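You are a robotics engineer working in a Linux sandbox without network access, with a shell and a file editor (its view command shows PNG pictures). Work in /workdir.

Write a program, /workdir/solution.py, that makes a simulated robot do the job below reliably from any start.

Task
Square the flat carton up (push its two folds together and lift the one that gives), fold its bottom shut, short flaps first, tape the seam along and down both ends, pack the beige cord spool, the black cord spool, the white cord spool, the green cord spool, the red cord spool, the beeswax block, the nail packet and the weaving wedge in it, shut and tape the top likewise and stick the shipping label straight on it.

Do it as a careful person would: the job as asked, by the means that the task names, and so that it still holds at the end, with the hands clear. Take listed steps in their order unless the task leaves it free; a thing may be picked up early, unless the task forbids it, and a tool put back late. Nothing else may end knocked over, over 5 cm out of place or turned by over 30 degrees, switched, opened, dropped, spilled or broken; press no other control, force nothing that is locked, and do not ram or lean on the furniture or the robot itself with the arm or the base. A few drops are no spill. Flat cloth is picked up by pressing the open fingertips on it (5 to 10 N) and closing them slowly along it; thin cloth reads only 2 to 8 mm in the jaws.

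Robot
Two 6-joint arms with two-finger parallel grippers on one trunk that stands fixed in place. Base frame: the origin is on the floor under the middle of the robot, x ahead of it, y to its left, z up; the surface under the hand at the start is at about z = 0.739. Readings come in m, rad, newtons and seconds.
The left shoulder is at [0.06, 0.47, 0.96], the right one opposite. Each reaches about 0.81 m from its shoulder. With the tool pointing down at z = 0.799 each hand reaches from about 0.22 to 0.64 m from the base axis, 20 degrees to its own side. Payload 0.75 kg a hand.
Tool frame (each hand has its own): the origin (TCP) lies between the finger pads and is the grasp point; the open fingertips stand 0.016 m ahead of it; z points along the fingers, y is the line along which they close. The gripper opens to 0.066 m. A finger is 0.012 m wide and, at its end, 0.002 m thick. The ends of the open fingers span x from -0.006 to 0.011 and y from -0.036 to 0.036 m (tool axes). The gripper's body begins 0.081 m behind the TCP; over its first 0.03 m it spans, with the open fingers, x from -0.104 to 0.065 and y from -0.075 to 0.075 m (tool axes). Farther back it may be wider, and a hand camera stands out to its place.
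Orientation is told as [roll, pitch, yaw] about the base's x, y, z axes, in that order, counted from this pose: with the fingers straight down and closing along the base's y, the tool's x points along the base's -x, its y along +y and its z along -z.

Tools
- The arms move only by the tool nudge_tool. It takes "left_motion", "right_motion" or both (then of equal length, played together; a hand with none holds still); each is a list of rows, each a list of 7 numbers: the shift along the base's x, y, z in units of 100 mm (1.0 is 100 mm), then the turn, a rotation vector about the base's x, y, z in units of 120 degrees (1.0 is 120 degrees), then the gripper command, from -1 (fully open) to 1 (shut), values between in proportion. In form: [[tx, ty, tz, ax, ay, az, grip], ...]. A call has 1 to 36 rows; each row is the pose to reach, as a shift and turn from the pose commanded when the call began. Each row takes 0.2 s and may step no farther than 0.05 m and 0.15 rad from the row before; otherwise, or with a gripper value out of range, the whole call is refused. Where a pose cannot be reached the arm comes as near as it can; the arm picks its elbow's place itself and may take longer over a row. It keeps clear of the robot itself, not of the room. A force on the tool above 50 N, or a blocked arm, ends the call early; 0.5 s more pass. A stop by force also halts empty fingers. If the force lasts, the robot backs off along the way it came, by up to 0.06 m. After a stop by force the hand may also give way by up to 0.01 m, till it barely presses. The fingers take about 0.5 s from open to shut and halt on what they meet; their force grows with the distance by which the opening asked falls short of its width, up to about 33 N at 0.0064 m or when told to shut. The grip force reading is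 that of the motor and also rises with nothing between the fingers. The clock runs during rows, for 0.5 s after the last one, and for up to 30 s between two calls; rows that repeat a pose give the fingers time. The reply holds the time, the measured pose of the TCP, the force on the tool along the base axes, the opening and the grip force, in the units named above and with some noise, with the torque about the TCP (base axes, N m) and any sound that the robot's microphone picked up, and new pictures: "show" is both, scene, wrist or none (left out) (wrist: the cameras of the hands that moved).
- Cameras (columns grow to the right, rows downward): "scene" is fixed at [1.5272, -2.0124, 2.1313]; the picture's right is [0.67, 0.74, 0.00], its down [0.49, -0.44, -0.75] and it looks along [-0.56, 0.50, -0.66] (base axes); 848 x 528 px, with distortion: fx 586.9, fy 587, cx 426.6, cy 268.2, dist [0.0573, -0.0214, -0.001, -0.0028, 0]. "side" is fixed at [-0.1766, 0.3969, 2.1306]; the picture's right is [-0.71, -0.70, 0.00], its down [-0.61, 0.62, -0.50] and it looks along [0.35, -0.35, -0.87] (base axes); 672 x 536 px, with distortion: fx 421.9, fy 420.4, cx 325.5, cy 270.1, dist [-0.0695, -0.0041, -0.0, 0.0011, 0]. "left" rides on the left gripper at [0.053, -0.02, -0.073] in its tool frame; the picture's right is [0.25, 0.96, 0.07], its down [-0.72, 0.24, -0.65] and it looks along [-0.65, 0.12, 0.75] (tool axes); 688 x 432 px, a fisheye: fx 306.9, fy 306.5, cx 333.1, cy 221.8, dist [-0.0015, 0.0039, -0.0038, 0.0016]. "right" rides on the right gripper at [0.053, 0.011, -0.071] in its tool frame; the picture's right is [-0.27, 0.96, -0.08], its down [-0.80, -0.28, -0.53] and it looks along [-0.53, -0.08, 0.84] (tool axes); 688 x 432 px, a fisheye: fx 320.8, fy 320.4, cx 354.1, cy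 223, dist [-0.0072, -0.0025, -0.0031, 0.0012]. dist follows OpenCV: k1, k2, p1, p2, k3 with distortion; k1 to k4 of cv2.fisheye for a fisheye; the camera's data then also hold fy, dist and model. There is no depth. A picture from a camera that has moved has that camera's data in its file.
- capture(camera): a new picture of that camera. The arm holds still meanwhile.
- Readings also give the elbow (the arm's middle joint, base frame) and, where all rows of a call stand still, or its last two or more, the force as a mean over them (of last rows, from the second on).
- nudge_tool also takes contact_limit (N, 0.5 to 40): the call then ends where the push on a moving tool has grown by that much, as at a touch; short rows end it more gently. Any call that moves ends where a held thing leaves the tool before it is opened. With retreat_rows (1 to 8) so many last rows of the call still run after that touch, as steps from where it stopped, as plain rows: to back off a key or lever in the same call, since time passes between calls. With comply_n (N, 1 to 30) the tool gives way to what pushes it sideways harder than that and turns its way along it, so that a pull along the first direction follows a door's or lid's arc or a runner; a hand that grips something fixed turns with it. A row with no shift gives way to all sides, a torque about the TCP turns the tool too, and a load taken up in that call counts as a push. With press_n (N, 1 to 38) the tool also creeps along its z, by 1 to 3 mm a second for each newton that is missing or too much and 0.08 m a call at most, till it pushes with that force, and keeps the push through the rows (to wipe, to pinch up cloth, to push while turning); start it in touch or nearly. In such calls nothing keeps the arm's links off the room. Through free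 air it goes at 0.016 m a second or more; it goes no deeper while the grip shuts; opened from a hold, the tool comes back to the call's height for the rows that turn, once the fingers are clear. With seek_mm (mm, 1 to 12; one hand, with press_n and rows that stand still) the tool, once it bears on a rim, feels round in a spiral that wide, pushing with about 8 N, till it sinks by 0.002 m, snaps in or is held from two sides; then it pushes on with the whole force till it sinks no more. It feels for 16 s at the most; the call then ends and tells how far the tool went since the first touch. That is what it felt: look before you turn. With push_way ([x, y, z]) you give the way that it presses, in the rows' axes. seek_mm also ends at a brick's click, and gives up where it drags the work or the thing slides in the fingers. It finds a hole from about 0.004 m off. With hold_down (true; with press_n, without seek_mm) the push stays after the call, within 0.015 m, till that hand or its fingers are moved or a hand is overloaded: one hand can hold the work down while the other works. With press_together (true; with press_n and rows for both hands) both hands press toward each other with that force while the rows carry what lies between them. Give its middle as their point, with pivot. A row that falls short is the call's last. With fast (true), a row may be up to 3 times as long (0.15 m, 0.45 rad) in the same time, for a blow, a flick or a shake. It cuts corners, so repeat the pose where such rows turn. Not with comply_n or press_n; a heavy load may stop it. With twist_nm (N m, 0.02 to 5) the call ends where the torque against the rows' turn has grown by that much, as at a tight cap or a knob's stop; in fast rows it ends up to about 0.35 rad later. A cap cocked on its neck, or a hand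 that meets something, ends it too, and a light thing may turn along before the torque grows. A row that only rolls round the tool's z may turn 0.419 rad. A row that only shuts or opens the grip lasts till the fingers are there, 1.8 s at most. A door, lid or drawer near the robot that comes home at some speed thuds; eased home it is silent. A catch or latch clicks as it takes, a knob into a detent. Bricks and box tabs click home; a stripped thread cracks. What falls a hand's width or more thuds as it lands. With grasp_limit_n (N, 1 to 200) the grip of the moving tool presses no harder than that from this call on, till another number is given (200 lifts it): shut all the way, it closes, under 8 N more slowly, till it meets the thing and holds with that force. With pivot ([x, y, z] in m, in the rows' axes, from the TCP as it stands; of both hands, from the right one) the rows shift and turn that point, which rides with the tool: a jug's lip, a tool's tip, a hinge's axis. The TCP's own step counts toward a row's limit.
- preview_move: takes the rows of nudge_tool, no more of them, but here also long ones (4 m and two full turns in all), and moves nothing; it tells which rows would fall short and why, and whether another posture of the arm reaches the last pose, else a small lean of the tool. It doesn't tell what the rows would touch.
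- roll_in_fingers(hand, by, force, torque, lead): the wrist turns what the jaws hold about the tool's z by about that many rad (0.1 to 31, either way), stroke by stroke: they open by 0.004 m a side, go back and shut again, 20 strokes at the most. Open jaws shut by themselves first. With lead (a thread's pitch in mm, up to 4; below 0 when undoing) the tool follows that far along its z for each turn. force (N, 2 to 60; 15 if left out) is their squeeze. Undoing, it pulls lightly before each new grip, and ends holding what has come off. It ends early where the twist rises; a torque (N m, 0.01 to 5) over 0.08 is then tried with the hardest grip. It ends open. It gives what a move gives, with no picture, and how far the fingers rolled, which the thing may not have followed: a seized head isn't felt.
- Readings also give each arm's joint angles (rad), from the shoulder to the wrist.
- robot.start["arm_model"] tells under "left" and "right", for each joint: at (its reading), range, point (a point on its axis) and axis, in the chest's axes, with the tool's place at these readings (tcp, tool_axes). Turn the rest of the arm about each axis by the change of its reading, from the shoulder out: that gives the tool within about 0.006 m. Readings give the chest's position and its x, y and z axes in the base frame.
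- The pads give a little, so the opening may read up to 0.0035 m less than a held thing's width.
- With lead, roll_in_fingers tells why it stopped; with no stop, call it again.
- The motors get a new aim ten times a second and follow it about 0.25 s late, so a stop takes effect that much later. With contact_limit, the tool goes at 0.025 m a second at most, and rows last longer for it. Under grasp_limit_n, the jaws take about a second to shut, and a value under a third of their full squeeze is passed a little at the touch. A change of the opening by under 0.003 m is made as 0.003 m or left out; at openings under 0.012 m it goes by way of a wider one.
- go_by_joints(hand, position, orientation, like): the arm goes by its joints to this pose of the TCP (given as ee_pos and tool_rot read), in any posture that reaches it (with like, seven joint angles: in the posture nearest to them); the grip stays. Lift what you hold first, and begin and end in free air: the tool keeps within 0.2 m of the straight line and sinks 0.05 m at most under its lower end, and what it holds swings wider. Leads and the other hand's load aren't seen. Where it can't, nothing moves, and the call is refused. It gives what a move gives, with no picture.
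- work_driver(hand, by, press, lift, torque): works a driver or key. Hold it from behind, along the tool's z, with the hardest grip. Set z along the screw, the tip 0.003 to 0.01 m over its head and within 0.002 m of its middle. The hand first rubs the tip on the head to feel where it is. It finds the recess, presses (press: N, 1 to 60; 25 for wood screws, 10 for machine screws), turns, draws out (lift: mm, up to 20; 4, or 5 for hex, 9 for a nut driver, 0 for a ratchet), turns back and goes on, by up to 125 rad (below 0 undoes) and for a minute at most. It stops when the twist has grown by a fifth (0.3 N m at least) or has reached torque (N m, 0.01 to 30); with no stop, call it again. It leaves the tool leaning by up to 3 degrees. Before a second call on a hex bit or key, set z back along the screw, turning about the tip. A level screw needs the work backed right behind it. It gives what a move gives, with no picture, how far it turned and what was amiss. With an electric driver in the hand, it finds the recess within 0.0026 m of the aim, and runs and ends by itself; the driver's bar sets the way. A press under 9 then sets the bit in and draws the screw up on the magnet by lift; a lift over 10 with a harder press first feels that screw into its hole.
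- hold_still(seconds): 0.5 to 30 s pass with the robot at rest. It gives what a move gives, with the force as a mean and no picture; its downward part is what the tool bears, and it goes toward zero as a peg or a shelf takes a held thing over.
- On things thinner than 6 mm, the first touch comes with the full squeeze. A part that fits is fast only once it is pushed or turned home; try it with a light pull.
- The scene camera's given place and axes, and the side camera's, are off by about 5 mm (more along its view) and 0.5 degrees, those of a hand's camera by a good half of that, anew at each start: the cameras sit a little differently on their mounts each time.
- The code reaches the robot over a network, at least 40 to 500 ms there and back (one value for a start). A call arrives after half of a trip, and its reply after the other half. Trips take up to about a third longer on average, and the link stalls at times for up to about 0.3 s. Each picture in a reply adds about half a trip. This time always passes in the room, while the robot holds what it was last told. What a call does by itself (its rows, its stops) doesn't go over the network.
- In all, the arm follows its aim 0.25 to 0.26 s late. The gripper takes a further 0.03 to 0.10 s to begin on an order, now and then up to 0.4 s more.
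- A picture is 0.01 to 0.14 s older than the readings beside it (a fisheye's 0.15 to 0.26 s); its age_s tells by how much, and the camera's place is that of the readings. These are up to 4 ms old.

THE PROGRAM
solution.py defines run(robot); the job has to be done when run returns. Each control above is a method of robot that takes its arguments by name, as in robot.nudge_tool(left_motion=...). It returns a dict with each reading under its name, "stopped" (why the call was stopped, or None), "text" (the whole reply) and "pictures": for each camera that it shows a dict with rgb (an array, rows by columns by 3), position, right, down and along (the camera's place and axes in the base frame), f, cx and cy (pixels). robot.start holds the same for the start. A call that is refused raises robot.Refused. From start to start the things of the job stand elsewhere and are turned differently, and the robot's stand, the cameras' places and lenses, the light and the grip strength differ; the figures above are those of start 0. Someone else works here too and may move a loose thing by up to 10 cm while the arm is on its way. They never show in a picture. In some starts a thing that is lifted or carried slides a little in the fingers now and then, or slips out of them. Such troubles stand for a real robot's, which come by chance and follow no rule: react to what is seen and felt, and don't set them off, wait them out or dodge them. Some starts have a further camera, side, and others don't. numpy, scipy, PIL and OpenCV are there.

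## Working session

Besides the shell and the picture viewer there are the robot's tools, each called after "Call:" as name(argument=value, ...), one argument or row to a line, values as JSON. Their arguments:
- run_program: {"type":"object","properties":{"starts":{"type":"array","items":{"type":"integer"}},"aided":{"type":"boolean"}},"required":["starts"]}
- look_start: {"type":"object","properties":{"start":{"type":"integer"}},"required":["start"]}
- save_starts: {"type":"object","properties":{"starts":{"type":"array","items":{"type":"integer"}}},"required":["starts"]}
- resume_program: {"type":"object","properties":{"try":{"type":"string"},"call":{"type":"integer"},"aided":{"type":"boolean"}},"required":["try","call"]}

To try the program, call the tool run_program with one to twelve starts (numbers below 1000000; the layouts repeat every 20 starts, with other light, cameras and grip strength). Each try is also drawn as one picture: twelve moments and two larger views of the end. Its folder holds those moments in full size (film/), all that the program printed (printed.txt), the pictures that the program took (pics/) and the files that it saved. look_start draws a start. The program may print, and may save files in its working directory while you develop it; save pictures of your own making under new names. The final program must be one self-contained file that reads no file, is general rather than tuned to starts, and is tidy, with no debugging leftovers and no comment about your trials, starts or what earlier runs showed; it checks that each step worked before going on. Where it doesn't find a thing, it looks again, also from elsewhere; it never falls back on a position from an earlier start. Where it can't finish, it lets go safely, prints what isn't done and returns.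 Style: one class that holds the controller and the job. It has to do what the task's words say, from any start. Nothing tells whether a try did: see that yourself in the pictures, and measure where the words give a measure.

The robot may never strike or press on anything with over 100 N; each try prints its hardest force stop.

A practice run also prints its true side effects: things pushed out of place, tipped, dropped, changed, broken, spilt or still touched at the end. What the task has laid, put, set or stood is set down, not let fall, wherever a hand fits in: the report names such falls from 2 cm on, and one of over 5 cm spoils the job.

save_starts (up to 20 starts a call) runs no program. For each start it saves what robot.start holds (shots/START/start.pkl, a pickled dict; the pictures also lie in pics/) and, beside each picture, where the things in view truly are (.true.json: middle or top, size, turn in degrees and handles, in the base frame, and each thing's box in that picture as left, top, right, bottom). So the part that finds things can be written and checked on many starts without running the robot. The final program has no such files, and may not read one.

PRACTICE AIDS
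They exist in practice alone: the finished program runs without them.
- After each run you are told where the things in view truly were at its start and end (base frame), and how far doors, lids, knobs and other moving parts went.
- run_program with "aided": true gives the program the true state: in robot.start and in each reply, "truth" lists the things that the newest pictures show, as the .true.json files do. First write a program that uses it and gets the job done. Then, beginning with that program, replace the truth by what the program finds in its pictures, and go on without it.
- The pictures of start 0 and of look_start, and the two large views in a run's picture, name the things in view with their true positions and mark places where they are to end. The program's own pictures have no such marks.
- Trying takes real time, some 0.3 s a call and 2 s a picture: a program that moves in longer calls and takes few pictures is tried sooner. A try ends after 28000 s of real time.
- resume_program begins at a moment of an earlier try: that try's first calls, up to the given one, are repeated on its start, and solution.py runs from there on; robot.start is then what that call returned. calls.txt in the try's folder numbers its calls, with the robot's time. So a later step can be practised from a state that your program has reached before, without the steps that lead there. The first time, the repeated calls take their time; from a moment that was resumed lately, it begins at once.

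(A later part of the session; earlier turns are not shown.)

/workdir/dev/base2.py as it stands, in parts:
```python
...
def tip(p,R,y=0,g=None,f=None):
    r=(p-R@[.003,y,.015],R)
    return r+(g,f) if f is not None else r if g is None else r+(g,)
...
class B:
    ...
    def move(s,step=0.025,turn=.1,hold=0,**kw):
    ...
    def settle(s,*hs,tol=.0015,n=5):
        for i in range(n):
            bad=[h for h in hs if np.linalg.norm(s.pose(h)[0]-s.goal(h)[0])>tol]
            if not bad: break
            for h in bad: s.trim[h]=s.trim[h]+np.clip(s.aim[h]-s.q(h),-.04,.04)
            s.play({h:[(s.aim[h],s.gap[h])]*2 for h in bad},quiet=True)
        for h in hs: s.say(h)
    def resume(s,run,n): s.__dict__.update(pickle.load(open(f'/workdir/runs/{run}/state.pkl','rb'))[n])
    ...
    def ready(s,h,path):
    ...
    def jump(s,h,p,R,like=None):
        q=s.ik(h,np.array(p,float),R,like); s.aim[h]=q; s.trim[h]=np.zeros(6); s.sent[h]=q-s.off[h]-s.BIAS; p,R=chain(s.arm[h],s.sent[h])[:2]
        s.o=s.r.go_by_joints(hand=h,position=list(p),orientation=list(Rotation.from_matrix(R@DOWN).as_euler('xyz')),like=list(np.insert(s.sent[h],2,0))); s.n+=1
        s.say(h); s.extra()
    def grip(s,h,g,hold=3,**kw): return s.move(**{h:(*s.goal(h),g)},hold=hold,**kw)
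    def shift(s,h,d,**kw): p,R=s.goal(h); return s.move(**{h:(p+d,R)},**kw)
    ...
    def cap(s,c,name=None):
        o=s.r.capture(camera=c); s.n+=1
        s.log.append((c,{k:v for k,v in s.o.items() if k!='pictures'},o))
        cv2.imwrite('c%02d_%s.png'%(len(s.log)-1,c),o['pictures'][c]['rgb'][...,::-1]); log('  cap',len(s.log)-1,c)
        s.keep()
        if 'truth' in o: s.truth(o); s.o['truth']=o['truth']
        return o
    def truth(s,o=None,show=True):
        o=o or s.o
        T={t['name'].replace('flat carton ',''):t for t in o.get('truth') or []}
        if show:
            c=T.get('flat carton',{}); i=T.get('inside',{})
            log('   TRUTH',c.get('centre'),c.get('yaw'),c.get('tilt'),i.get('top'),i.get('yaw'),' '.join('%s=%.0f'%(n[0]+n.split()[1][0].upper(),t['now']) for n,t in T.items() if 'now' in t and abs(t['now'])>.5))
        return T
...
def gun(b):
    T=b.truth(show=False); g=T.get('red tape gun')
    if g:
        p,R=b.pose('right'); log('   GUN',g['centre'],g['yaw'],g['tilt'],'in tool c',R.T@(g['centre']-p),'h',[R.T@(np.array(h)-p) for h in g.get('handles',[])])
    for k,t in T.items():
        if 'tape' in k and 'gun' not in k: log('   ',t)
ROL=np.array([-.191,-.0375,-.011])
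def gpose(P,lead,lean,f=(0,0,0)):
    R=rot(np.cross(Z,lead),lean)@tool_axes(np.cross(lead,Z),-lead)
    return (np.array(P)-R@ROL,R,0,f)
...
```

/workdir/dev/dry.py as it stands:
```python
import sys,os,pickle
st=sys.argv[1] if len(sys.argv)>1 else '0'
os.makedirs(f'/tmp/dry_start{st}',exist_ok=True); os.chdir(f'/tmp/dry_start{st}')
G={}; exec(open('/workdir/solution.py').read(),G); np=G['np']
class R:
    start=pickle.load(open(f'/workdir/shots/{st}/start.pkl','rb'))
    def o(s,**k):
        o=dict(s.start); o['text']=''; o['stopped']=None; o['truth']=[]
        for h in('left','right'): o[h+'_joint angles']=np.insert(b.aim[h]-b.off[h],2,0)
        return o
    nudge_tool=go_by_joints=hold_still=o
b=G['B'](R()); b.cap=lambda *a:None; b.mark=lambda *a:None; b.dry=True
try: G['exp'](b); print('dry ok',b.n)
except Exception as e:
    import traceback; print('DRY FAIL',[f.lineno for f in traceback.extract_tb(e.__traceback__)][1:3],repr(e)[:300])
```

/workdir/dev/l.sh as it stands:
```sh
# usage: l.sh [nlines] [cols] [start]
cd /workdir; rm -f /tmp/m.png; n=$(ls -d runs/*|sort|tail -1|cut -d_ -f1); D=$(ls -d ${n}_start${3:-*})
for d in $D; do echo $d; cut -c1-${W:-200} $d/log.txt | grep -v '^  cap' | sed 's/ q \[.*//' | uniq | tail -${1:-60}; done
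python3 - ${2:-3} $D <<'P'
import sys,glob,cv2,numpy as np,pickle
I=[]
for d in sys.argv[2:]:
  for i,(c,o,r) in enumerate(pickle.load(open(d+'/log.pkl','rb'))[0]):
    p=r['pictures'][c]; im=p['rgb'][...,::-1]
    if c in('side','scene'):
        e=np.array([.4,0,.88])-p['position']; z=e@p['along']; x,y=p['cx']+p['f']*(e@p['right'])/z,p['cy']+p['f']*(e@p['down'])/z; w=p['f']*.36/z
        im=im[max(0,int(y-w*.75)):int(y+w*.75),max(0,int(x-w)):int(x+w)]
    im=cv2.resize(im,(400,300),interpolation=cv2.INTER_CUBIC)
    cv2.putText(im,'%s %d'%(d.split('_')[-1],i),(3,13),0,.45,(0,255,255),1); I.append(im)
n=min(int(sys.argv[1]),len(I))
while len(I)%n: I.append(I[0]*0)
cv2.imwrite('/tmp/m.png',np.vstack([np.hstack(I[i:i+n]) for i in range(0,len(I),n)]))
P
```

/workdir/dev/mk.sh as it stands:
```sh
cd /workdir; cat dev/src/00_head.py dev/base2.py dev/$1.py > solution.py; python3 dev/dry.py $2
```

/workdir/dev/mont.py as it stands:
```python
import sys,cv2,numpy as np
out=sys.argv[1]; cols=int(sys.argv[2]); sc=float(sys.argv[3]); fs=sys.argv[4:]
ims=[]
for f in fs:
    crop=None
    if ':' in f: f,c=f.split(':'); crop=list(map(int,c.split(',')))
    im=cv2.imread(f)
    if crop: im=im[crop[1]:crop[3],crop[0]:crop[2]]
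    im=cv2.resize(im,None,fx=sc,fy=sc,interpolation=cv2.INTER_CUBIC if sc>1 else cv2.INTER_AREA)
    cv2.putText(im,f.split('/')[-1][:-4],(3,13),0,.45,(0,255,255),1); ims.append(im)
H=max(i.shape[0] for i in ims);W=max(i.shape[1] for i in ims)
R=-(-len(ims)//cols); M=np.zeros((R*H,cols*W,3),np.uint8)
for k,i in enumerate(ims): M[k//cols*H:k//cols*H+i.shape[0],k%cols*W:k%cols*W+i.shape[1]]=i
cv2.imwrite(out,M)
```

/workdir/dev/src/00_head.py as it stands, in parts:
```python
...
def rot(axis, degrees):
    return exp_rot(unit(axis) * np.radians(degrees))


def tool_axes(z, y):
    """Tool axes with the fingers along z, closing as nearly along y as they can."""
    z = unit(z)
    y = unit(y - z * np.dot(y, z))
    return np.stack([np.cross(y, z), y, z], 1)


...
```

View /tmp/m.png

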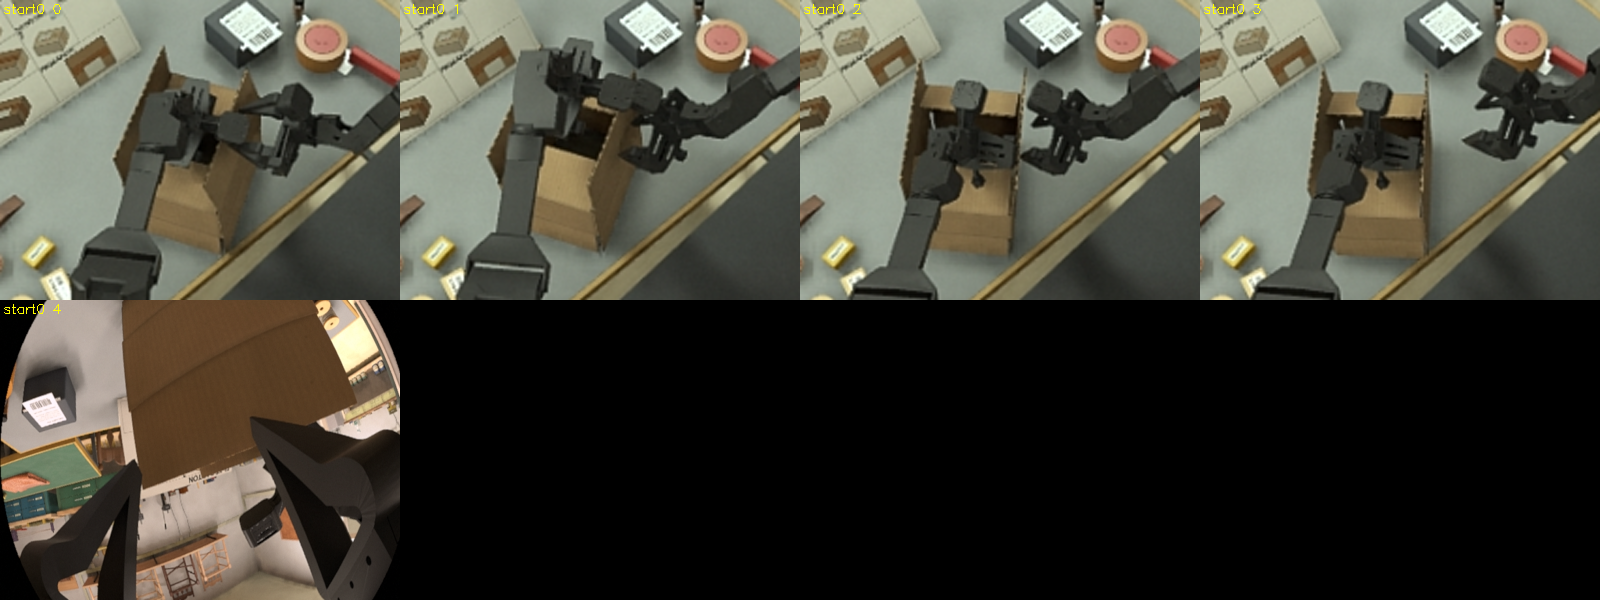

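```bash
cd /workdir; ls runs/037_start0/film; python3 dev/mont.py /tmp/m.png 2 5 runs/037_start0/c00_side.png:230,170,390,330 runs/037_start0/c01_side.png:230,170,390,330; python3 -c "import mujoco,os;print(mujoco.__version__)"; find / -iname "*aloha*" -o -iname "*vx300*" 2>/dev/null | grep -v proc | head
```

```text
00_83s.png
01_91s.png
02_91s.png
03_101s.png
04_108s.png
05_114s.png
06_114s.png
07_122s.png
08_130s.png
09_139s.png
10_139s.png
11_140s.png
3.10.0
```

View /tmp/m.png

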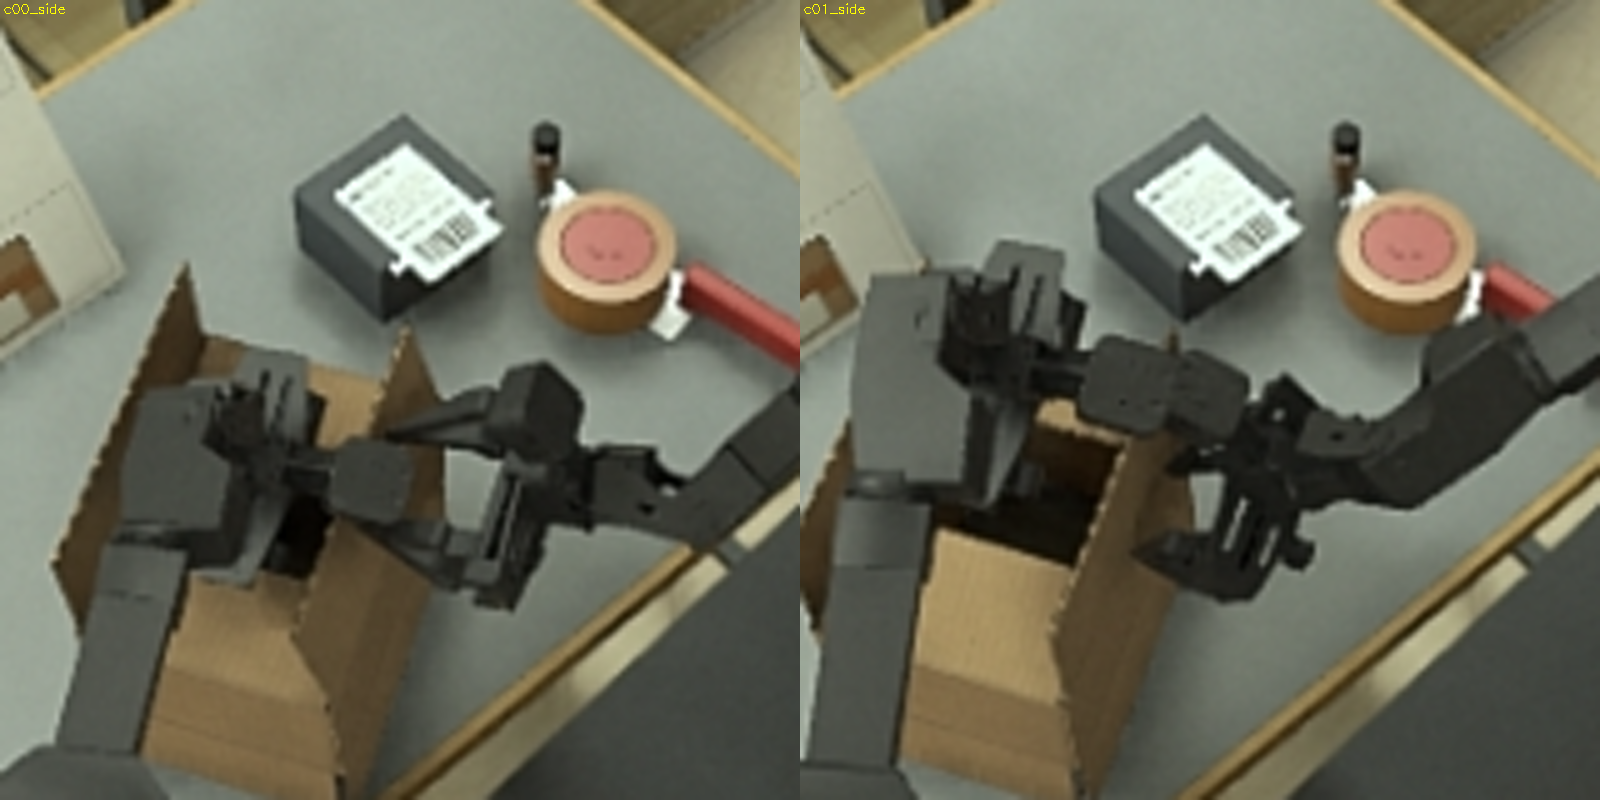

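View /workdir/runs/037_start0/film.png

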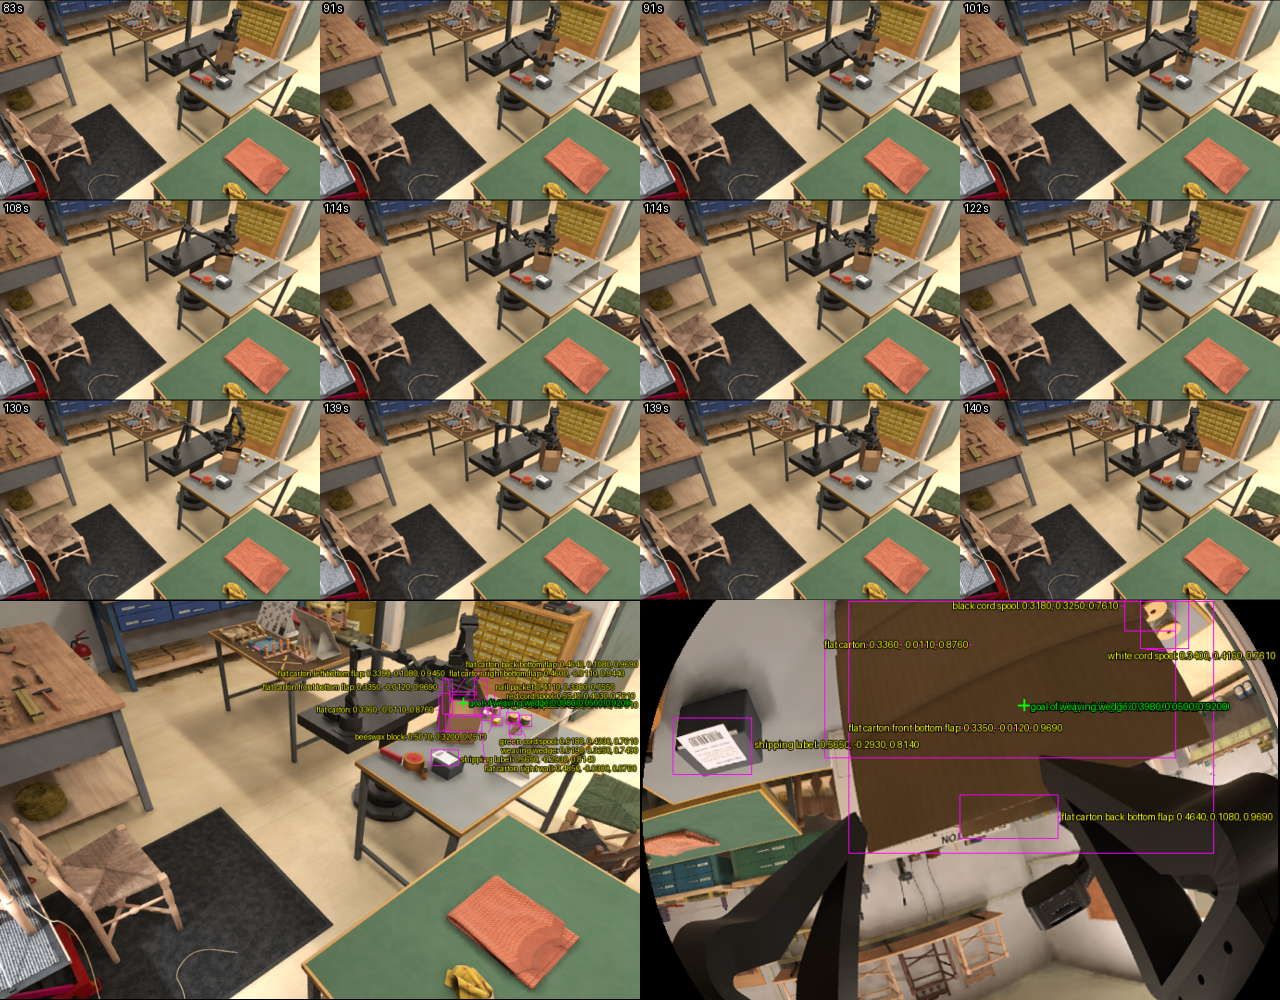

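```bash
cd /workdir
cat > dev/e20.py <<'P'
def flaps(b,O,yaw,H):
    dry=hasattr(b,'dry'); s=rot(Z,yaw)@Y; n=np.cross(s,Z); M=O+H*Z
    def chk(): b.truth(); assert not b.o['stopped'] and 'reach' not in b.o['text']
    def mv(**k): b.move(**{'step':.008,'quiet':True,**k}); chk()
    def on(d,half,a,r,up=0,out=0):
        a=np.radians(a); return M+up*Z+d*(half+out-r*np.sin(a)+.004*np.cos(a))+Z*(r*np.cos(a)+.004*np.sin(a))
    RL=rot(s,8)@rot(n,-20)@tool_axes(-Z,-s)
    def L(P): return tip(P,RL,y=-.034,g=.066)
    def near(a,up=0,f=0,back=0):
        R=rot(Z,35)@rot(s,-90+np.interp(a,[0,45,90],[8,20,32]))@tool_axes(-Z,s)
        return on(-n,.085,a,.086,.0045+up)-.075*s-R@[.0125,0,-.007+back],R,0,-f*Z
    LF=rot(s,10)@rot(n,-40)@tool_axes(-Z,n)
    def far(a,out=0,f=0,up=0): return tip(on(n,.085,a,np.interp(a,[0,50],[.062,.052]),.0045+up,out),LF,y=.034,g=.066,f=-f*Z)
    l4=[L(M+.024*s+.0*Z+.008*n),L(M+.032*s+.06*Z+.012*n),L(M+.07*s+.13*Z+.03*n)]
    l5=[far(0,.02,up=.07),far(0,.02)]; l6=[far(a) for a in range(0,51,10)]; l7=[far(a,f=(a-50)/5) for a in range(50,91,10)]
    r4=[near(0,.04),near(0,.008),near(0,f=3)]+[near(a,f=4) for a in(10,20,30,42)]; r5=[near(a,f=4) for a in(50,60,70,80,86)]+[near(86,f=8)]; r6=[near(80),near(65),near(55),near(55,.01,back=.04),near(55,.06,back=.08)]
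    b.ready('right',r4+r5+r6)
    mv(right=r4[:3],step=.005,quiet=False); mv(right=r4[3:5],step=.005); mv(right=r4[5:],step=.005,quiet=False); b.cap('side')
    mv(left=l4,step=.012); mv(right=r5,quiet=False); b.cap('side')
    mv(left=l5,step=.02); mv(left=l6,quiet=False); b.cap('side')
    mv(right=r6); mv(left=l7,quiet=False); b.cap('side'); b.cap('left')
def exp(b):
    b.resume('037_start0',29)
    flaps(b,np.array([.378,-.012,b.F[0][2]]),27,.1824)
P
sh dev/mk.sh e20; grep ready /tmp/dry_start0/log.txt
```

```text
dry ok 39
ready right [ 0.6 -0.2  2.  -1.7 -0.7  0.3] [ 0.8  0.3  2.4 -0.5 -0.3  1.5]
```

Call:
resume_program(
  try="037_start0",
  call=29,
  aided=true,
)

```text
start 0: the program ran to its end; ended at 148 s after 15 calls; force stops 0; side effects: mo carton back bottom is still touched; picture: runs/038_start0/film.png
truly, at the start (base frame, m): flat carton middle [0.435, 0.1, 0.741], turned -93.0 degrees; beige cord spool middle [0.423, 0.411, 0.761], turned -72.0 degrees; flat carton inside top [0.39, 0.102, 0.828], turned -93.0 degrees; black cord spool middle [0.318, 0.325, 0.761], turned -52.0 degrees; white cord spool middle [0.34, 0.416, 0.761], turned 34.0 degrees; green cord spool middle [0.618, 0.433, 0.761], turned 58.0 degrees; red cord spool middle [0.554, 0.403, 0.761], turned 98.0 degrees; beeswax block middle [0.501, 0.32, 0.751], turned -81.0 degrees; nail packet middle [0.411, 0.338, 0.755], turned -13.0 degrees; weaving wedge middle [0.619, 0.325, 0.749], turned -83.0 degrees; shipping label middle [0.565, -0.292, 0.814], turned -93.0 degrees; flat carton back bottom flap middle [0.332, -0.065, 0.751], turned to 0.0 degrees (shut 90.0, open 0.0); flat carton front bottom flap middle [0.341, 0.105, 0.741], turned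 to 0.0 degrees (shut 90.0, open 0.0); flat carton left bottom flap middle [0.347, 0.14, 0.748], turned to 0.0 degrees (shut 90.0, open 0.0); flat carton back wall middle [0.426, -0.07, 0.751], turned to 178.0 degrees (shut 90.0, open 0.0); flat carton left wall middle [0.436, 0.135, 0.748], turned to 2.0 degrees (shut 90.0, open 0.0)
truly, at the end (base frame, m): flat carton middle [0.265, -0.092, 0.876], turned -53.0 degrees; beige cord spool middle [0.423, 0.411, 0.761], turned -72.0 degrees; flat carton inside top [0.334, -0.04, 0.92], turned -53.0 degrees; black cord spool middle [0.318, 0.325, 0.761], turned -52.0 degrees; white cord spool middle [0.34, 0.416, 0.761], turned 34.0 degrees; green cord spool middle [0.618, 0.433, 0.761], turned 58.0 degrees; red cord spool middle [0.554, 0.403, 0.761], turned 98.0 degrees; beeswax block middle [0.501, 0.32, 0.751], turned -81.0 degrees; nail packet middle [0.411, 0.338, 0.755], turned -13.0 degrees; weaving wedge middle [0.619, 0.325, 0.749], turned -83.0 degrees; shipping label middle [0.565, -0.293, 0.814], turned -93.0 degrees; flat carton back bottom flap middle [0.406, 0.006, 0.969], turned to 2.7 degrees (shut 90.0, open 0.0); flat carton back wall middle [0.407, 0.008, 0.876], turned to 92.1 degrees (shut 90.0, open 0.0); flat carton right bottom flap middle [0.384, -0.104, 0.926], turned to 85.4 degrees (shut 90.0, open 0.0); flat carton left bottom flap middle [0.287, 0.02, 0.923], turned to 88.8 degrees (shut 90.0, open 0.0); flat carton front bottom flap middle [0.291, -0.072, 0.955], turned to 48.8 degrees (shut 90.0, open 0.0)
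truly, parts that move: flat carton back bottom flap turns from 90 (shut) to 0 (open) degrees: 0 at the start, 0 to 7.1 on the way, 2.7 at the end; flat carton front bottom flap turns from 90 (shut) to 0 (open) degrees: 0 at the start, 0 to 88.8 on the way, 48.8 at the end; flat carton left bottom flap turns from 90 (shut) to 0 (open) degrees: 0 at the start, 0 to 99.6 on the way, 88.8 at the end; flat carton back wall turns from 90 (shut) to 0 (open) degrees: 178 at the start, 89.5 to 178 on the way, 92.1 at the end; flat carton left wall turns from 90 (shut) to 0 (open) degrees: 2 at the start, 2 to 2 on the way, 2 at the end; flat carton right bottom flap turns from 90 (shut) to 0 (open) degrees: 98.8 at the start, 85.4 to 99.7 on the way, 85.4 at the end; flat carton right wall turns from 90 (shut) to 0 (open) degrees: 88.9 at the start, 87.7 to 90.5 on the way, 87.7 at the end
```

```bash
cd /workdir; sh dev/l.sh 40 3
```

```text
runs/038_start0
ready right [ 0.6 -0.2  2.  -1.7 -0.7  0.3] [ 0.8  0.3  2.4 -0.5 -0.3  1.5]
#30 r t112 [ 0.34  -0.111  1.064] e [3 0 1] [-0.1 -0.  -0.6] F [ 2  4 -1] gap66
#31 r t115 [ 0.338 -0.112  1.026] e [1 0 3] [ 0.1 -0.8 -0.1] F [2 0 6] gap0
   TRUTH [0.301, -0.052, 0.876] -63.0 90 [0.378, -0.012, 0.92] -63.0 rB=99 lB=100 fB=1 bW=91
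   TRUTH [0.305, -0.047, 0.876] -63.0 90 [0.382, -0.007, 0.92] -63.0 rB=100 fB=16 lB=99 bW=92
#33 r t120 [ 0.392 -0.083  1.004] e [2 0 2] [ 0.5 -0.1 -0.3] F [-2 -2  7] gap0
   TRUTH [0.304, -0.048, 0.876] -63.0 90 [0.381, -0.008, 0.92] -63.0 rB=100 fB=40 lB=99 bW=92
   TRUTH [0.301, -0.048, 0.876] -61.0 90 [0.377, -0.007, 0.92] -61.0 rB=87 fB=40 rW=90 lB=86
#36 r t128 [ 0.419 -0.068  0.939] e [ 0  0 -4] [-0.5  0.2 -0.2] F [-2 -4  8] gap0
   TRUTH [0.299, -0.051, 0.876] -62.0 90 [0.375, -0.009, 0.92] -62.0 rB=91 rW=90 fB=89 bW=90
   TRUTH [0.299, -0.051, 0.876] -62.0 90 [0.375, -0.009, 0.92] -62.0 rB=92 rW=90 fB=89 bW=90
#39 l t137 [0.41  0.016 0.987] e [21 14  5] [-0.4 -1.1  1.9] F [6 2 6] gap66
   TRUTH [0.29, -0.057, 0.876] -57.0 90 [0.363, -0.01, 0.92] -57.0 rB=92 bB=7 rW=88 fB=88 lB=90
   TRUTH [0.29, -0.057, 0.876] -57.0 90 [0.362, -0.01, 0.92] -57.0 rB=92 bB=7 rW=88 fB=88 lB=90
   TRUTH [0.271, -0.084, 0.876] -53.0 90 [0.34, -0.031, 0.92] -53.0 bB=2 bW=92 rB=85 lB=89 fB=49
#42 l t146 [ 0.384 -0.006  0.969] e [ 8 -1 20] [-1.9 -2.   0.5] F [ 1  1 30] gap66
   TRUTH [0.265, -0.091, 0.876] -53.0 90 [0.335, -0.039, 0.92] -53.0 bB=3 bW=92 rB=85 lB=89 fB=49
   TRUTH [0.265, -0.092, 0.876] -53.0 90 [0.334, -0.04, 0.92] -53.0 bB=3 bW=92 rB=85 lB=89 fB=49
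```

View /tmp/m.png

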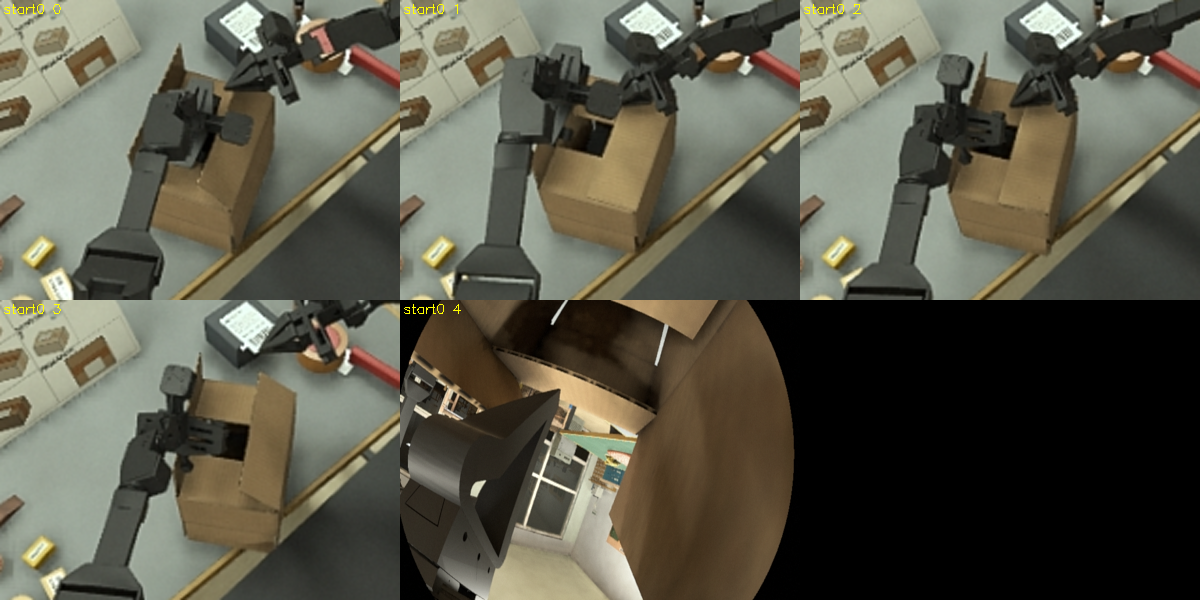

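```bash
cd /workdir
python3 - <<'P'
s=open('dev/e20.py').read()
a=s.index("    LF="); e=s.index("    l4=")
s=s[:a]+'''    def far(a,up=0,f=0):
        R=rot(Z,40)@rot(n,-90+np.interp(a,[0,60],[30,46]))@tool_axes(-Z,n)
        return on(n,.085,a,.086,.0045+up)+.045*s-R@[.0145,.036,-.014],R,.066,-f*Z
'''+s[e:]
a=s.index("    l5="); e=s.index("    r4=")
s=s[:a]+"    l5=[far(0,.03),far(0,.008)]; l6=[far(0,f=3)]+[far(a,f=4) for a in range(10,51,10)]; l7=[far(60,f=4),far(70,.003,4),far(80,.007,5),far(90,.012,8)]\n"+s[e:]
a=s.index("    b.ready("); e=s.index("    mv(left=l5")
s=s[:a]+s[e:]
s=s.replace("b.resume('037_start0',29)","b.resume('038_start0',37)").replace("[.378,-.012,b.F[0][2]]),27","[.375,-.009,b.F[0][2]]),28")
open('dev/e21.py','w').write(s)
P
sh dev/mk.sh e21; grep '^#' /tmp/dry_start0/log.txt
```

```text
dry ok 41
#39 l t0 [0.378 0.    0.985] e [0 0 0] [0. 0. 0.] F [0 1 0] gap66 q [ 1.2  0.4  1.5 -0.8  0.8  1.2]
#41 l t0 [ 0.358 -0.011  0.942] e [0 0 0] [0. 0. 0.] F [0 1 0] gap66 q [ 1.2  0.5  1.5 -0.8  0.8  1.3]
```

Call:
resume_program(
  try="038_start0",
  call=37,
  aided=true,
)

```text
start 0: the program ran to its end; ended at 148 s after 7 calls; force stops 0; side effects: mo carton front bottom is still touched; mo carton back bottom is still touched; picture: runs/039_start0/film.png
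truly, at the start (base frame, m): flat carton middle [0.435, 0.1, 0.741], turned -93.0 degrees; beige cord spool middle [0.423, 0.411, 0.761], turned -72.0 degrees; flat carton inside top [0.39, 0.102, 0.828], turned -93.0 degrees; black cord spool middle [0.318, 0.325, 0.761], turned -52.0 degrees; white cord spool middle [0.34, 0.416, 0.761], turned 34.0 degrees; green cord spool middle [0.618, 0.433, 0.761], turned 58.0 degrees; red cord spool middle [0.554, 0.403, 0.761], turned 98.0 degrees; beeswax block middle [0.501, 0.32, 0.751], turned -81.0 degrees; nail packet middle [0.411, 0.338, 0.755], turned -13.0 degrees; weaving wedge middle [0.619, 0.325, 0.749], turned -83.0 degrees; shipping label middle [0.565, -0.292, 0.814], turned -93.0 degrees; flat carton back bottom flap middle [0.332, -0.065, 0.751], turned to 0.0 degrees (shut 90.0, open 0.0); flat carton front bottom flap middle [0.341, 0.105, 0.741], turned to 0.0 degrees (shut 90.0, open 0.0); flat carton left bottom flap middle [0.347, 0.14, 0.748], turned to 0.0 degrees (shut 90.0, open 0.0); flat carton back wall middle [0.426, -0.07, 0.751], turned to 178.0 degrees (shut 90.0, open 0.0); flat carton left wall middle [0.436, 0.135, 0.748], turned to 2.0 degrees (shut 90.0, open 0.0)
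truly, at the end (base frame, m): flat carton middle [0.24, -0.086, 0.876], turned -60.0 degrees; beige cord spool middle [0.423, 0.411, 0.761], turned -72.0 degrees; flat carton inside top [0.315, -0.042, 0.92], turned -60.0 degrees; black cord spool middle [0.318, 0.325, 0.761], turned -52.0 degrees; white cord spool middle [0.34, 0.416, 0.761], turned 34.0 degrees; green cord spool middle [0.618, 0.433, 0.761], turned 58.0 degrees; red cord spool middle [0.554, 0.403, 0.761], turned 98.0 degrees; beeswax block middle [0.501, 0.32, 0.751], turned -81.0 degrees; nail packet middle [0.411, 0.338, 0.755], turned -13.0 degrees; weaving wedge middle [0.619, 0.325, 0.749], turned -83.0 degrees; shipping label middle [0.565, -0.293, 0.814], turned -93.0 degrees; flat carton back bottom flap middle [0.366, -0.011, 0.96], turned to 39.3 degrees (shut 90.0, open 0.0); flat carton back wall middle [0.389, 0.003, 0.876], turned to 89.5 degrees (shut 90.0, open 0.0); flat carton left bottom flap middle [0.276, 0.027, 0.924], turned to 88.0 degrees (shut 90.0, open 0.0); flat carton right bottom flap middle [0.354, -0.11, 0.923], turned to 88.6 degrees (shut 90.0, open 0.0); flat carton front bottom flap middle [0.274, -0.066, 0.945], turned to 64.6 degrees (shut 90.0, open 0.0)
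truly, parts that move: flat carton back bottom flap turns from 90 (shut) to 0 (open) degrees: 0 at the start, 0 to 39.3 on the way, 39.3 at the end; flat carton front bottom flap turns from 90 (shut) to 0 (open) degrees: 0 at the start, 0 to 88.9 on the way, 64.6 at the end; flat carton left bottom flap turns from 90 (shut) to 0 (open) degrees: 0 at the start, 0 to 99.6 on the way, 88 at the end; flat carton back wall turns from 90 (shut) to 0 (open) degrees: 178 at the start, 89.5 to 178 on the way, 89.5 at the end; flat carton left wall turns from 90 (shut) to 0 (open) degrees: 2 at the start, 2 to 2 on the way, 2 at the end; flat carton right bottom flap turns from 90 (shut) to 0 (open) degrees: 98.8 at the start, 86.9 to 99.7 on the way, 88.6 at the end; flat carton right wall turns from 90 (shut) to 0 (open) degrees: 88.9 at the start, 88.1 to 90.5 on the way, 88.1 at the end
```

```bash
cd /workdir; sh dev/l.sh 40 3
```

```text
runs/039_start0
   TRUTH [0.299, -0.051, 0.876] -62.0 90 [0.375, -0.009, 0.92] -62.0 rB=92 rW=90 fB=89 bW=90
#39 l t138 [0.388 0.007 0.986] e [10  7  1] [ 0.9 -0.9  0.1] F [1 7 5] gap66
   TRUTH [0.293, -0.054, 0.876] -59.0 90 [0.368, -0.009, 0.92] -59.0 rB=92 bB=38 rW=88 fB=88 lB=90
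   TRUTH [0.286, -0.061, 0.876] -57.0 90 [0.359, -0.014, 0.92] -57.0 bB=37 fB=52 lB=89 rB=89 bW=92
#42 l t146 [ 0.365 -0.009  0.951] e [ 6  2 10] [-0.4 -0.7  0.3] F [ 0  3 22] gap65
   TRUTH [0.24, -0.086, 0.876] -60.0 90 [0.315, -0.042, 0.92] -60.0 bB=39 bW=90 lB=88 rB=88 fB=65
   TRUTH [0.24, -0.086, 0.876] -60.0 90 [0.315, -0.042, 0.92] -60.0 bB=39 bW=90 lB=88 rB=89 fB=65
```

View /tmp/m.png

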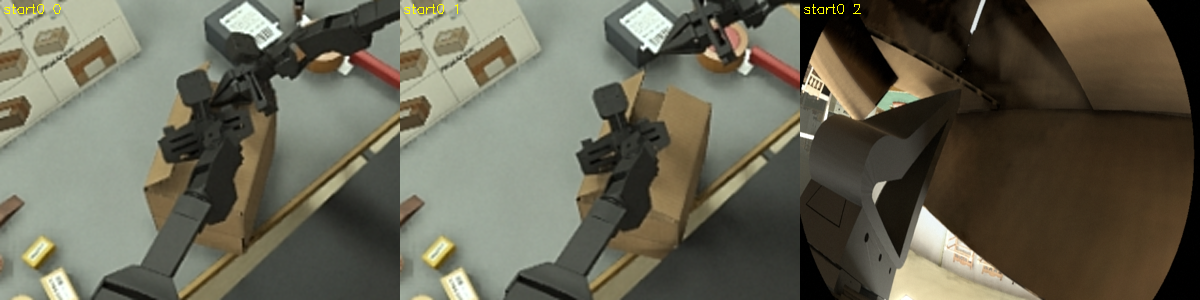

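```bash
cd /workdir; python3 - <<'P'
s=open('dev/e21.py').read()
a=s.index("    def far("); e=s.index("    l4=")
s=s[:a]+'''    def far(a,up=0,f=0):
        R=rot(Z,60)@rot(n,-90+np.interp(a,[0,45,90],[28,24,32]))@tool_axes(-Z,n)
        return on(n,.085,a,.086,.0045+up)+.035*s-R@[.0135,0,-.01],R,0,-f*Z-.3*f*n*(a<45)
    LF=rot(n,-35)@tool_axes(-Z,n)
    def both(z,f=0): return tip(M+.03*s+(z+.008)*Z,LF,g=.066,f=-f*Z)
'''+s[e:]
a=s.index("l7=["); e=s.index("    r4=")
s=s[:a]+"l7=[far(a,f=5) for a in(60,70,80,88)]\n"+s[e:]
s=s.replace("b.cap('side'); b.cap('left')","b.cap('side'); mv(left=[far(88,.02),far(88,.08)]); mv(left=both(.09),step=.02); b.cap('left'); mv(left=[both(.04,2),both(0,8)],quiet=False); b.cap('side'); b.cap('left')")
open('dev/e22.py','w').write(s)
P
sh dev/mk.sh e22; grep '^#' /tmp/dry_start0/log.txt
```

```text
dry ok 44
#39 l t0 [0.392 0.032 0.992] e [0 0 0] [0. 0. 0.] F [0 1 0] gap66 q [ 1.2  0.5  1.5 -1.3  1.1  1.8]
#41 l t0 [0.373 0.021 0.939] e [0 0 0] [0. 0. 0.] F [0 1 0] gap66 q [ 1.3  0.5  1.5 -1.2  1.   1.9]
#44 l t0 [0.358 0.023 0.943] e [0 0 0] [0. 0. 0.] F [0 1 0] gap66 q [ 1.   0.3  1.7  0.1  0.6 -0.2]
```

Call:
resume_program(
  try="038_start0",
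  call=37,
  aided=true,
)

```text
start 0: the program ran to its end; ended at 160 s after 12 calls; force stops 0; side effects: mo carton back is still touched; mo carton left bottom is still touched; mo carton back bottom is still touched; picture: runs/040_start0/film.png
truly, at the start (base frame, m): flat carton middle [0.435, 0.1, 0.741], turned -93.0 degrees; beige cord spool middle [0.423, 0.411, 0.761], turned -72.0 degrees; flat carton inside top [0.39, 0.102, 0.828], turned -93.0 degrees; black cord spool middle [0.318, 0.325, 0.761], turned -52.0 degrees; white cord spool middle [0.34, 0.416, 0.761], turned 34.0 degrees; green cord spool middle [0.618, 0.433, 0.761], turned 58.0 degrees; red cord spool middle [0.554, 0.403, 0.761], turned 98.0 degrees; beeswax block middle [0.501, 0.32, 0.751], turned -81.0 degrees; nail packet middle [0.411, 0.338, 0.755], turned -13.0 degrees; weaving wedge middle [0.619, 0.325, 0.749], turned -83.0 degrees; shipping label middle [0.565, -0.292, 0.814], turned -93.0 degrees; flat carton back bottom flap middle [0.332, -0.065, 0.751], turned to 0.0 degrees (shut 90.0, open 0.0); flat carton front bottom flap middle [0.341, 0.105, 0.741], turned to 0.0 degrees (shut 90.0, open 0.0); flat carton left bottom flap middle [0.347, 0.14, 0.748], turned to 0.0 degrees (shut 90.0, open 0.0); flat carton back wall middle [0.426, -0.07, 0.751], turned to 178.0 degrees (shut 90.0, open 0.0); flat carton left wall middle [0.436, 0.135, 0.748], turned to 2.0 degrees (shut 90.0, open 0.0)
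truly, at the end (base frame, m): flat carton middle [0.264, -0.086, 0.876], turned -55.0 degrees; beige cord spool middle [0.423, 0.411, 0.761], turned -72.0 degrees; flat carton inside top [0.335, -0.037, 0.92], turned -55.0 degrees; black cord spool middle [0.318, 0.325, 0.761], turned -52.0 degrees; white cord spool middle [0.34, 0.416, 0.761], turned 34.0 degrees; green cord spool middle [0.618, 0.433, 0.761], turned 58.0 degrees; red cord spool middle [0.554, 0.403, 0.761], turned 98.0 degrees; beeswax block middle [0.501, 0.32, 0.751], turned -81.0 degrees; nail packet middle [0.411, 0.338, 0.755], turned -13.0 degrees; weaving wedge middle [0.619, 0.325, 0.749], turned -83.0 degrees; shipping label middle [0.565, -0.293, 0.814], turned -93.0 degrees; flat carton back bottom flap middle [0.381, -0.005, 0.956], turned to 46.0 degrees (shut 90.0, open 0.0); flat carton left bottom flap middle [0.29, 0.028, 0.923], turned to 89.2 degrees (shut 90.0, open 0.0); flat carton back wall middle [0.407, 0.013, 0.876], turned to 90.2 degrees (shut 90.0, open 0.0); flat carton front bottom flap middle [0.291, -0.068, 0.954], turned to 49.7 degrees (shut 90.0, open 0.0); flat carton left wall middle [0.266, 0.063, 0.876], turned to 89.8 degrees (shut 90.0, open 0.0)
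truly, parts that move: flat carton back bottom flap turns from 90 (shut) to 0 (open) degrees: 0 at the start, 0 to 88.5 on the way, 46 at the end; flat carton front bottom flap turns from 90 (shut) to 0 (open) degrees: 0 at the start, 0 to 88.9 on the way, 49.7 at the end; flat carton left bottom flap turns from 90 (shut) to 0 (open) degrees: 0 at the start, 0 to 89.6 on the way, 89.2 at the end; flat carton back wall turns from 90 (shut) to 0 (open) degrees: 178 at the start, 89.5 to 178 on the way, 90.2 at the end; flat carton left wall turns from 90 (shut) to 0 (open) degrees: 2 at the start, 2 to 89.8 on the way, 89.8 at the end; flat carton right bottom flap turns from 90 (shut) to 0 (open) degrees: 91.4 at the start, 87.3 to 91.7 on the way, 87.3 at the end; flat carton right wall turns from 90 (shut) to 0 (open) degrees: 90.5 at the start, 90.5 to 90.5 on the way, 90.5 at the end
```

```bash
cd /workdir; sh dev/l.sh 40 3
```

```text
runs/040_start0
   TRUTH [0.299, -0.051, 0.876] -62.0 90 [0.375, -0.009, 0.92] -62.0 rB=92 rW=90 fB=89 bW=90
#39 l t138 [0.39  0.03  0.991] e [-2 -2 -1] [-0.6  0.2 -0.1] F [ 2 -1  7] gap0
   TRUTH [0.298, -0.051, 0.876] -62.0 90 [0.375, -0.01, 0.92] -62.0 rB=92 bB=51 rW=90 fB=89 lB=90
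   TRUTH [0.298, -0.051, 0.876] -62.0 90 [0.375, -0.01, 0.92] -62.0 rB=92 bB=52 rW=90 fB=89 lB=90
   TRUTH [0.298, -0.049, 0.876] -62.0 90 [0.374, -0.008, 0.92] -62.0 bB=53 lB=88 fB=50 rB=87 bW=90
#42 l t147 [0.38  0.023 0.945] e [7 2 6] [-0.9 -0.4  0.5] F [ 1  3 13] gap0
   TRUTH [0.287, -0.065, 0.876] -57.0 90 [0.36, -0.018, 0.92] -57.0 bB=88 lB=90 fB=81 bW=90 rB=90
   TRUTH [0.274, -0.071, 0.876] -57.0 90 [0.347, -0.023, 0.92] -57.0 bB=46 lB=87 fB=50 rB=87 bW=90
#47 l t158 [0.361 0.024 0.944] e [3 1 0] [ 0.3 -0.5 -0.5] F [ 0  0 14] gap66
   TRUTH [0.264, -0.086, 0.876] -55.0 90 [0.335, -0.037, 0.92] -55.0 bB=46 lB=89 bW=90 fB=50 lW=90
```

View /tmp/m.png

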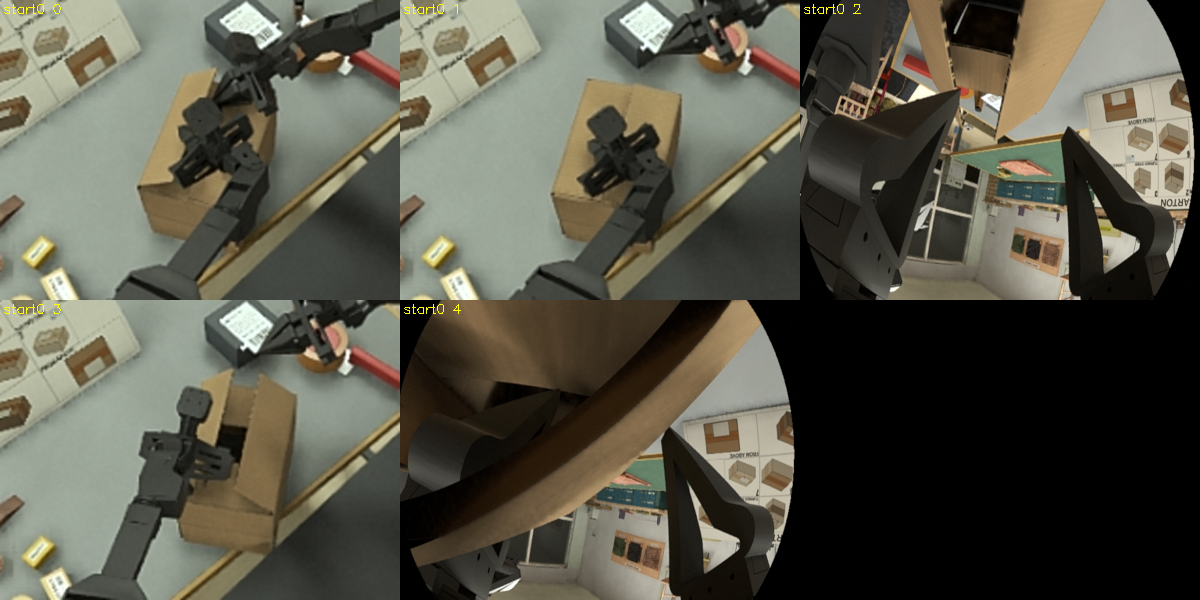

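```bash
cd /workdir
cat > dev/e23.py <<'P'
def frame(b):
    T=b.truth(show=False)
    if hasattr(b,'dry'): return np.array([.36,-.02,.929]),rot(Z,33)@Y,rot(Z,33)@X
    i=T['inside']; s=rot(Z,i['yaw']+180)@X; return np.array([*i['top'][:2],b.F[0][2]+.1905]),s,np.cross(s,Z)
def exp(b):
    b.resume('040_start0',46); M,s,n=frame(b); zt=b.F[0][2]
    def chk(): b.truth(); assert not b.o['stopped'] and 'reach' not in b.o['text']
    def mv(**k): b.move(**{'step':.008,'quiet':True,**k}); chk()
    LF=rot(n,-40)@tool_axes(-Z,n)
    def both(z,f=0): return tip(M+.04*s+z*Z,LF,g=.066,f=-f*Z)
    mv(left=both(.08)); mv(left=[both(.04,2),both(0,10)],quiet=False)
    a=rot(Z,6.5)@X; bb=np.cross(Z,a); H=np.array([.322,-.429,zt])
    R=tool_axes(-Z,bb); P=H+.04*a+.018*Z
    b.jump('right',P+.2*Z,R); b.move(right=(P+.05*Z,R,.045)); b.move(right=(P,R),step=.01); b.settle('right')
    b.grip('right',0,hold=4); b.w['right']=4.5
    b.shift('right',.02*Z,step=.004); b.shift('right',.3*Z,step=.02); gun(b)
    M,s,n=frame(b); b.at['right']=ROL
    def g(ds,dz,f=0*Z,lean=0): return gpose(M+ds*s+dz*Z,s,lean,f)
    p1=[g(-.19,.03),g(-.15,-.04)]; p2=[g(-.136,-.04,3*s)]; p3=[g(-.136,0,3*s)]+[g(-.124-.012*np.cos(k),.012*np.sin(k),3*np.cos(k)*s-6*np.sin(k)*Z) for k in(.5,1,1.57)]; p4=[g(-.03,.012,-6*Z)]
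    b.ready('right',p1+p2+p3+p4+[g(.124,.012,lean=20),g(.136,-.04,lean=45)])
    mv(right=p1); b.cap('side')
    for p in(p2,p3,p4): mv(right=p,step=.005,quiet=False,hold=2); gun(b); b.cap('right')
    b.cap('side'); gun(b); b.cap('scene')
P
sh dev/mk.sh e23; grep '^#\|ready' /tmp/dry_start0/log.txt | tail -5
```

```text
DRY FAIL [253, 171] ValueError('min() iterable argument is empty')
#51 r t0 [ 0.362 -0.424  0.757] e [0 0 0] [0. 0. 0.] F [0 0 0] gap66 q [0.1 0.4 2.3 0.  0.5 0. ]
#51 r t0 [ 0.362 -0.424  0.757] e [0 0 0] [0. 0. 0.] F [0 0 0] gap66 q [0.1 0.4 2.3 0.  0.5 0. ]
#52 r t0 [ 0.362 -0.424  0.757] e [0 0 0] [0. 0. 0.] F [0 0 0] gap66 q [0.1 0.4 2.3 0.  0.5 0. ]
#53 r t0 [ 0.362 -0.424  0.777] e [0 0 0] [0. 0. 0.] F [0 0 0] gap66 q [0.1 0.3 2.3 0.  0.6 0. ]
#54 r t0 [ 0.362 -0.424  1.077] e [0 0 0] [0. 0. 0.] F [0 0 0] gap66 q [ 0.1 -0.2  1.7  0.   1.6  0. ]
```

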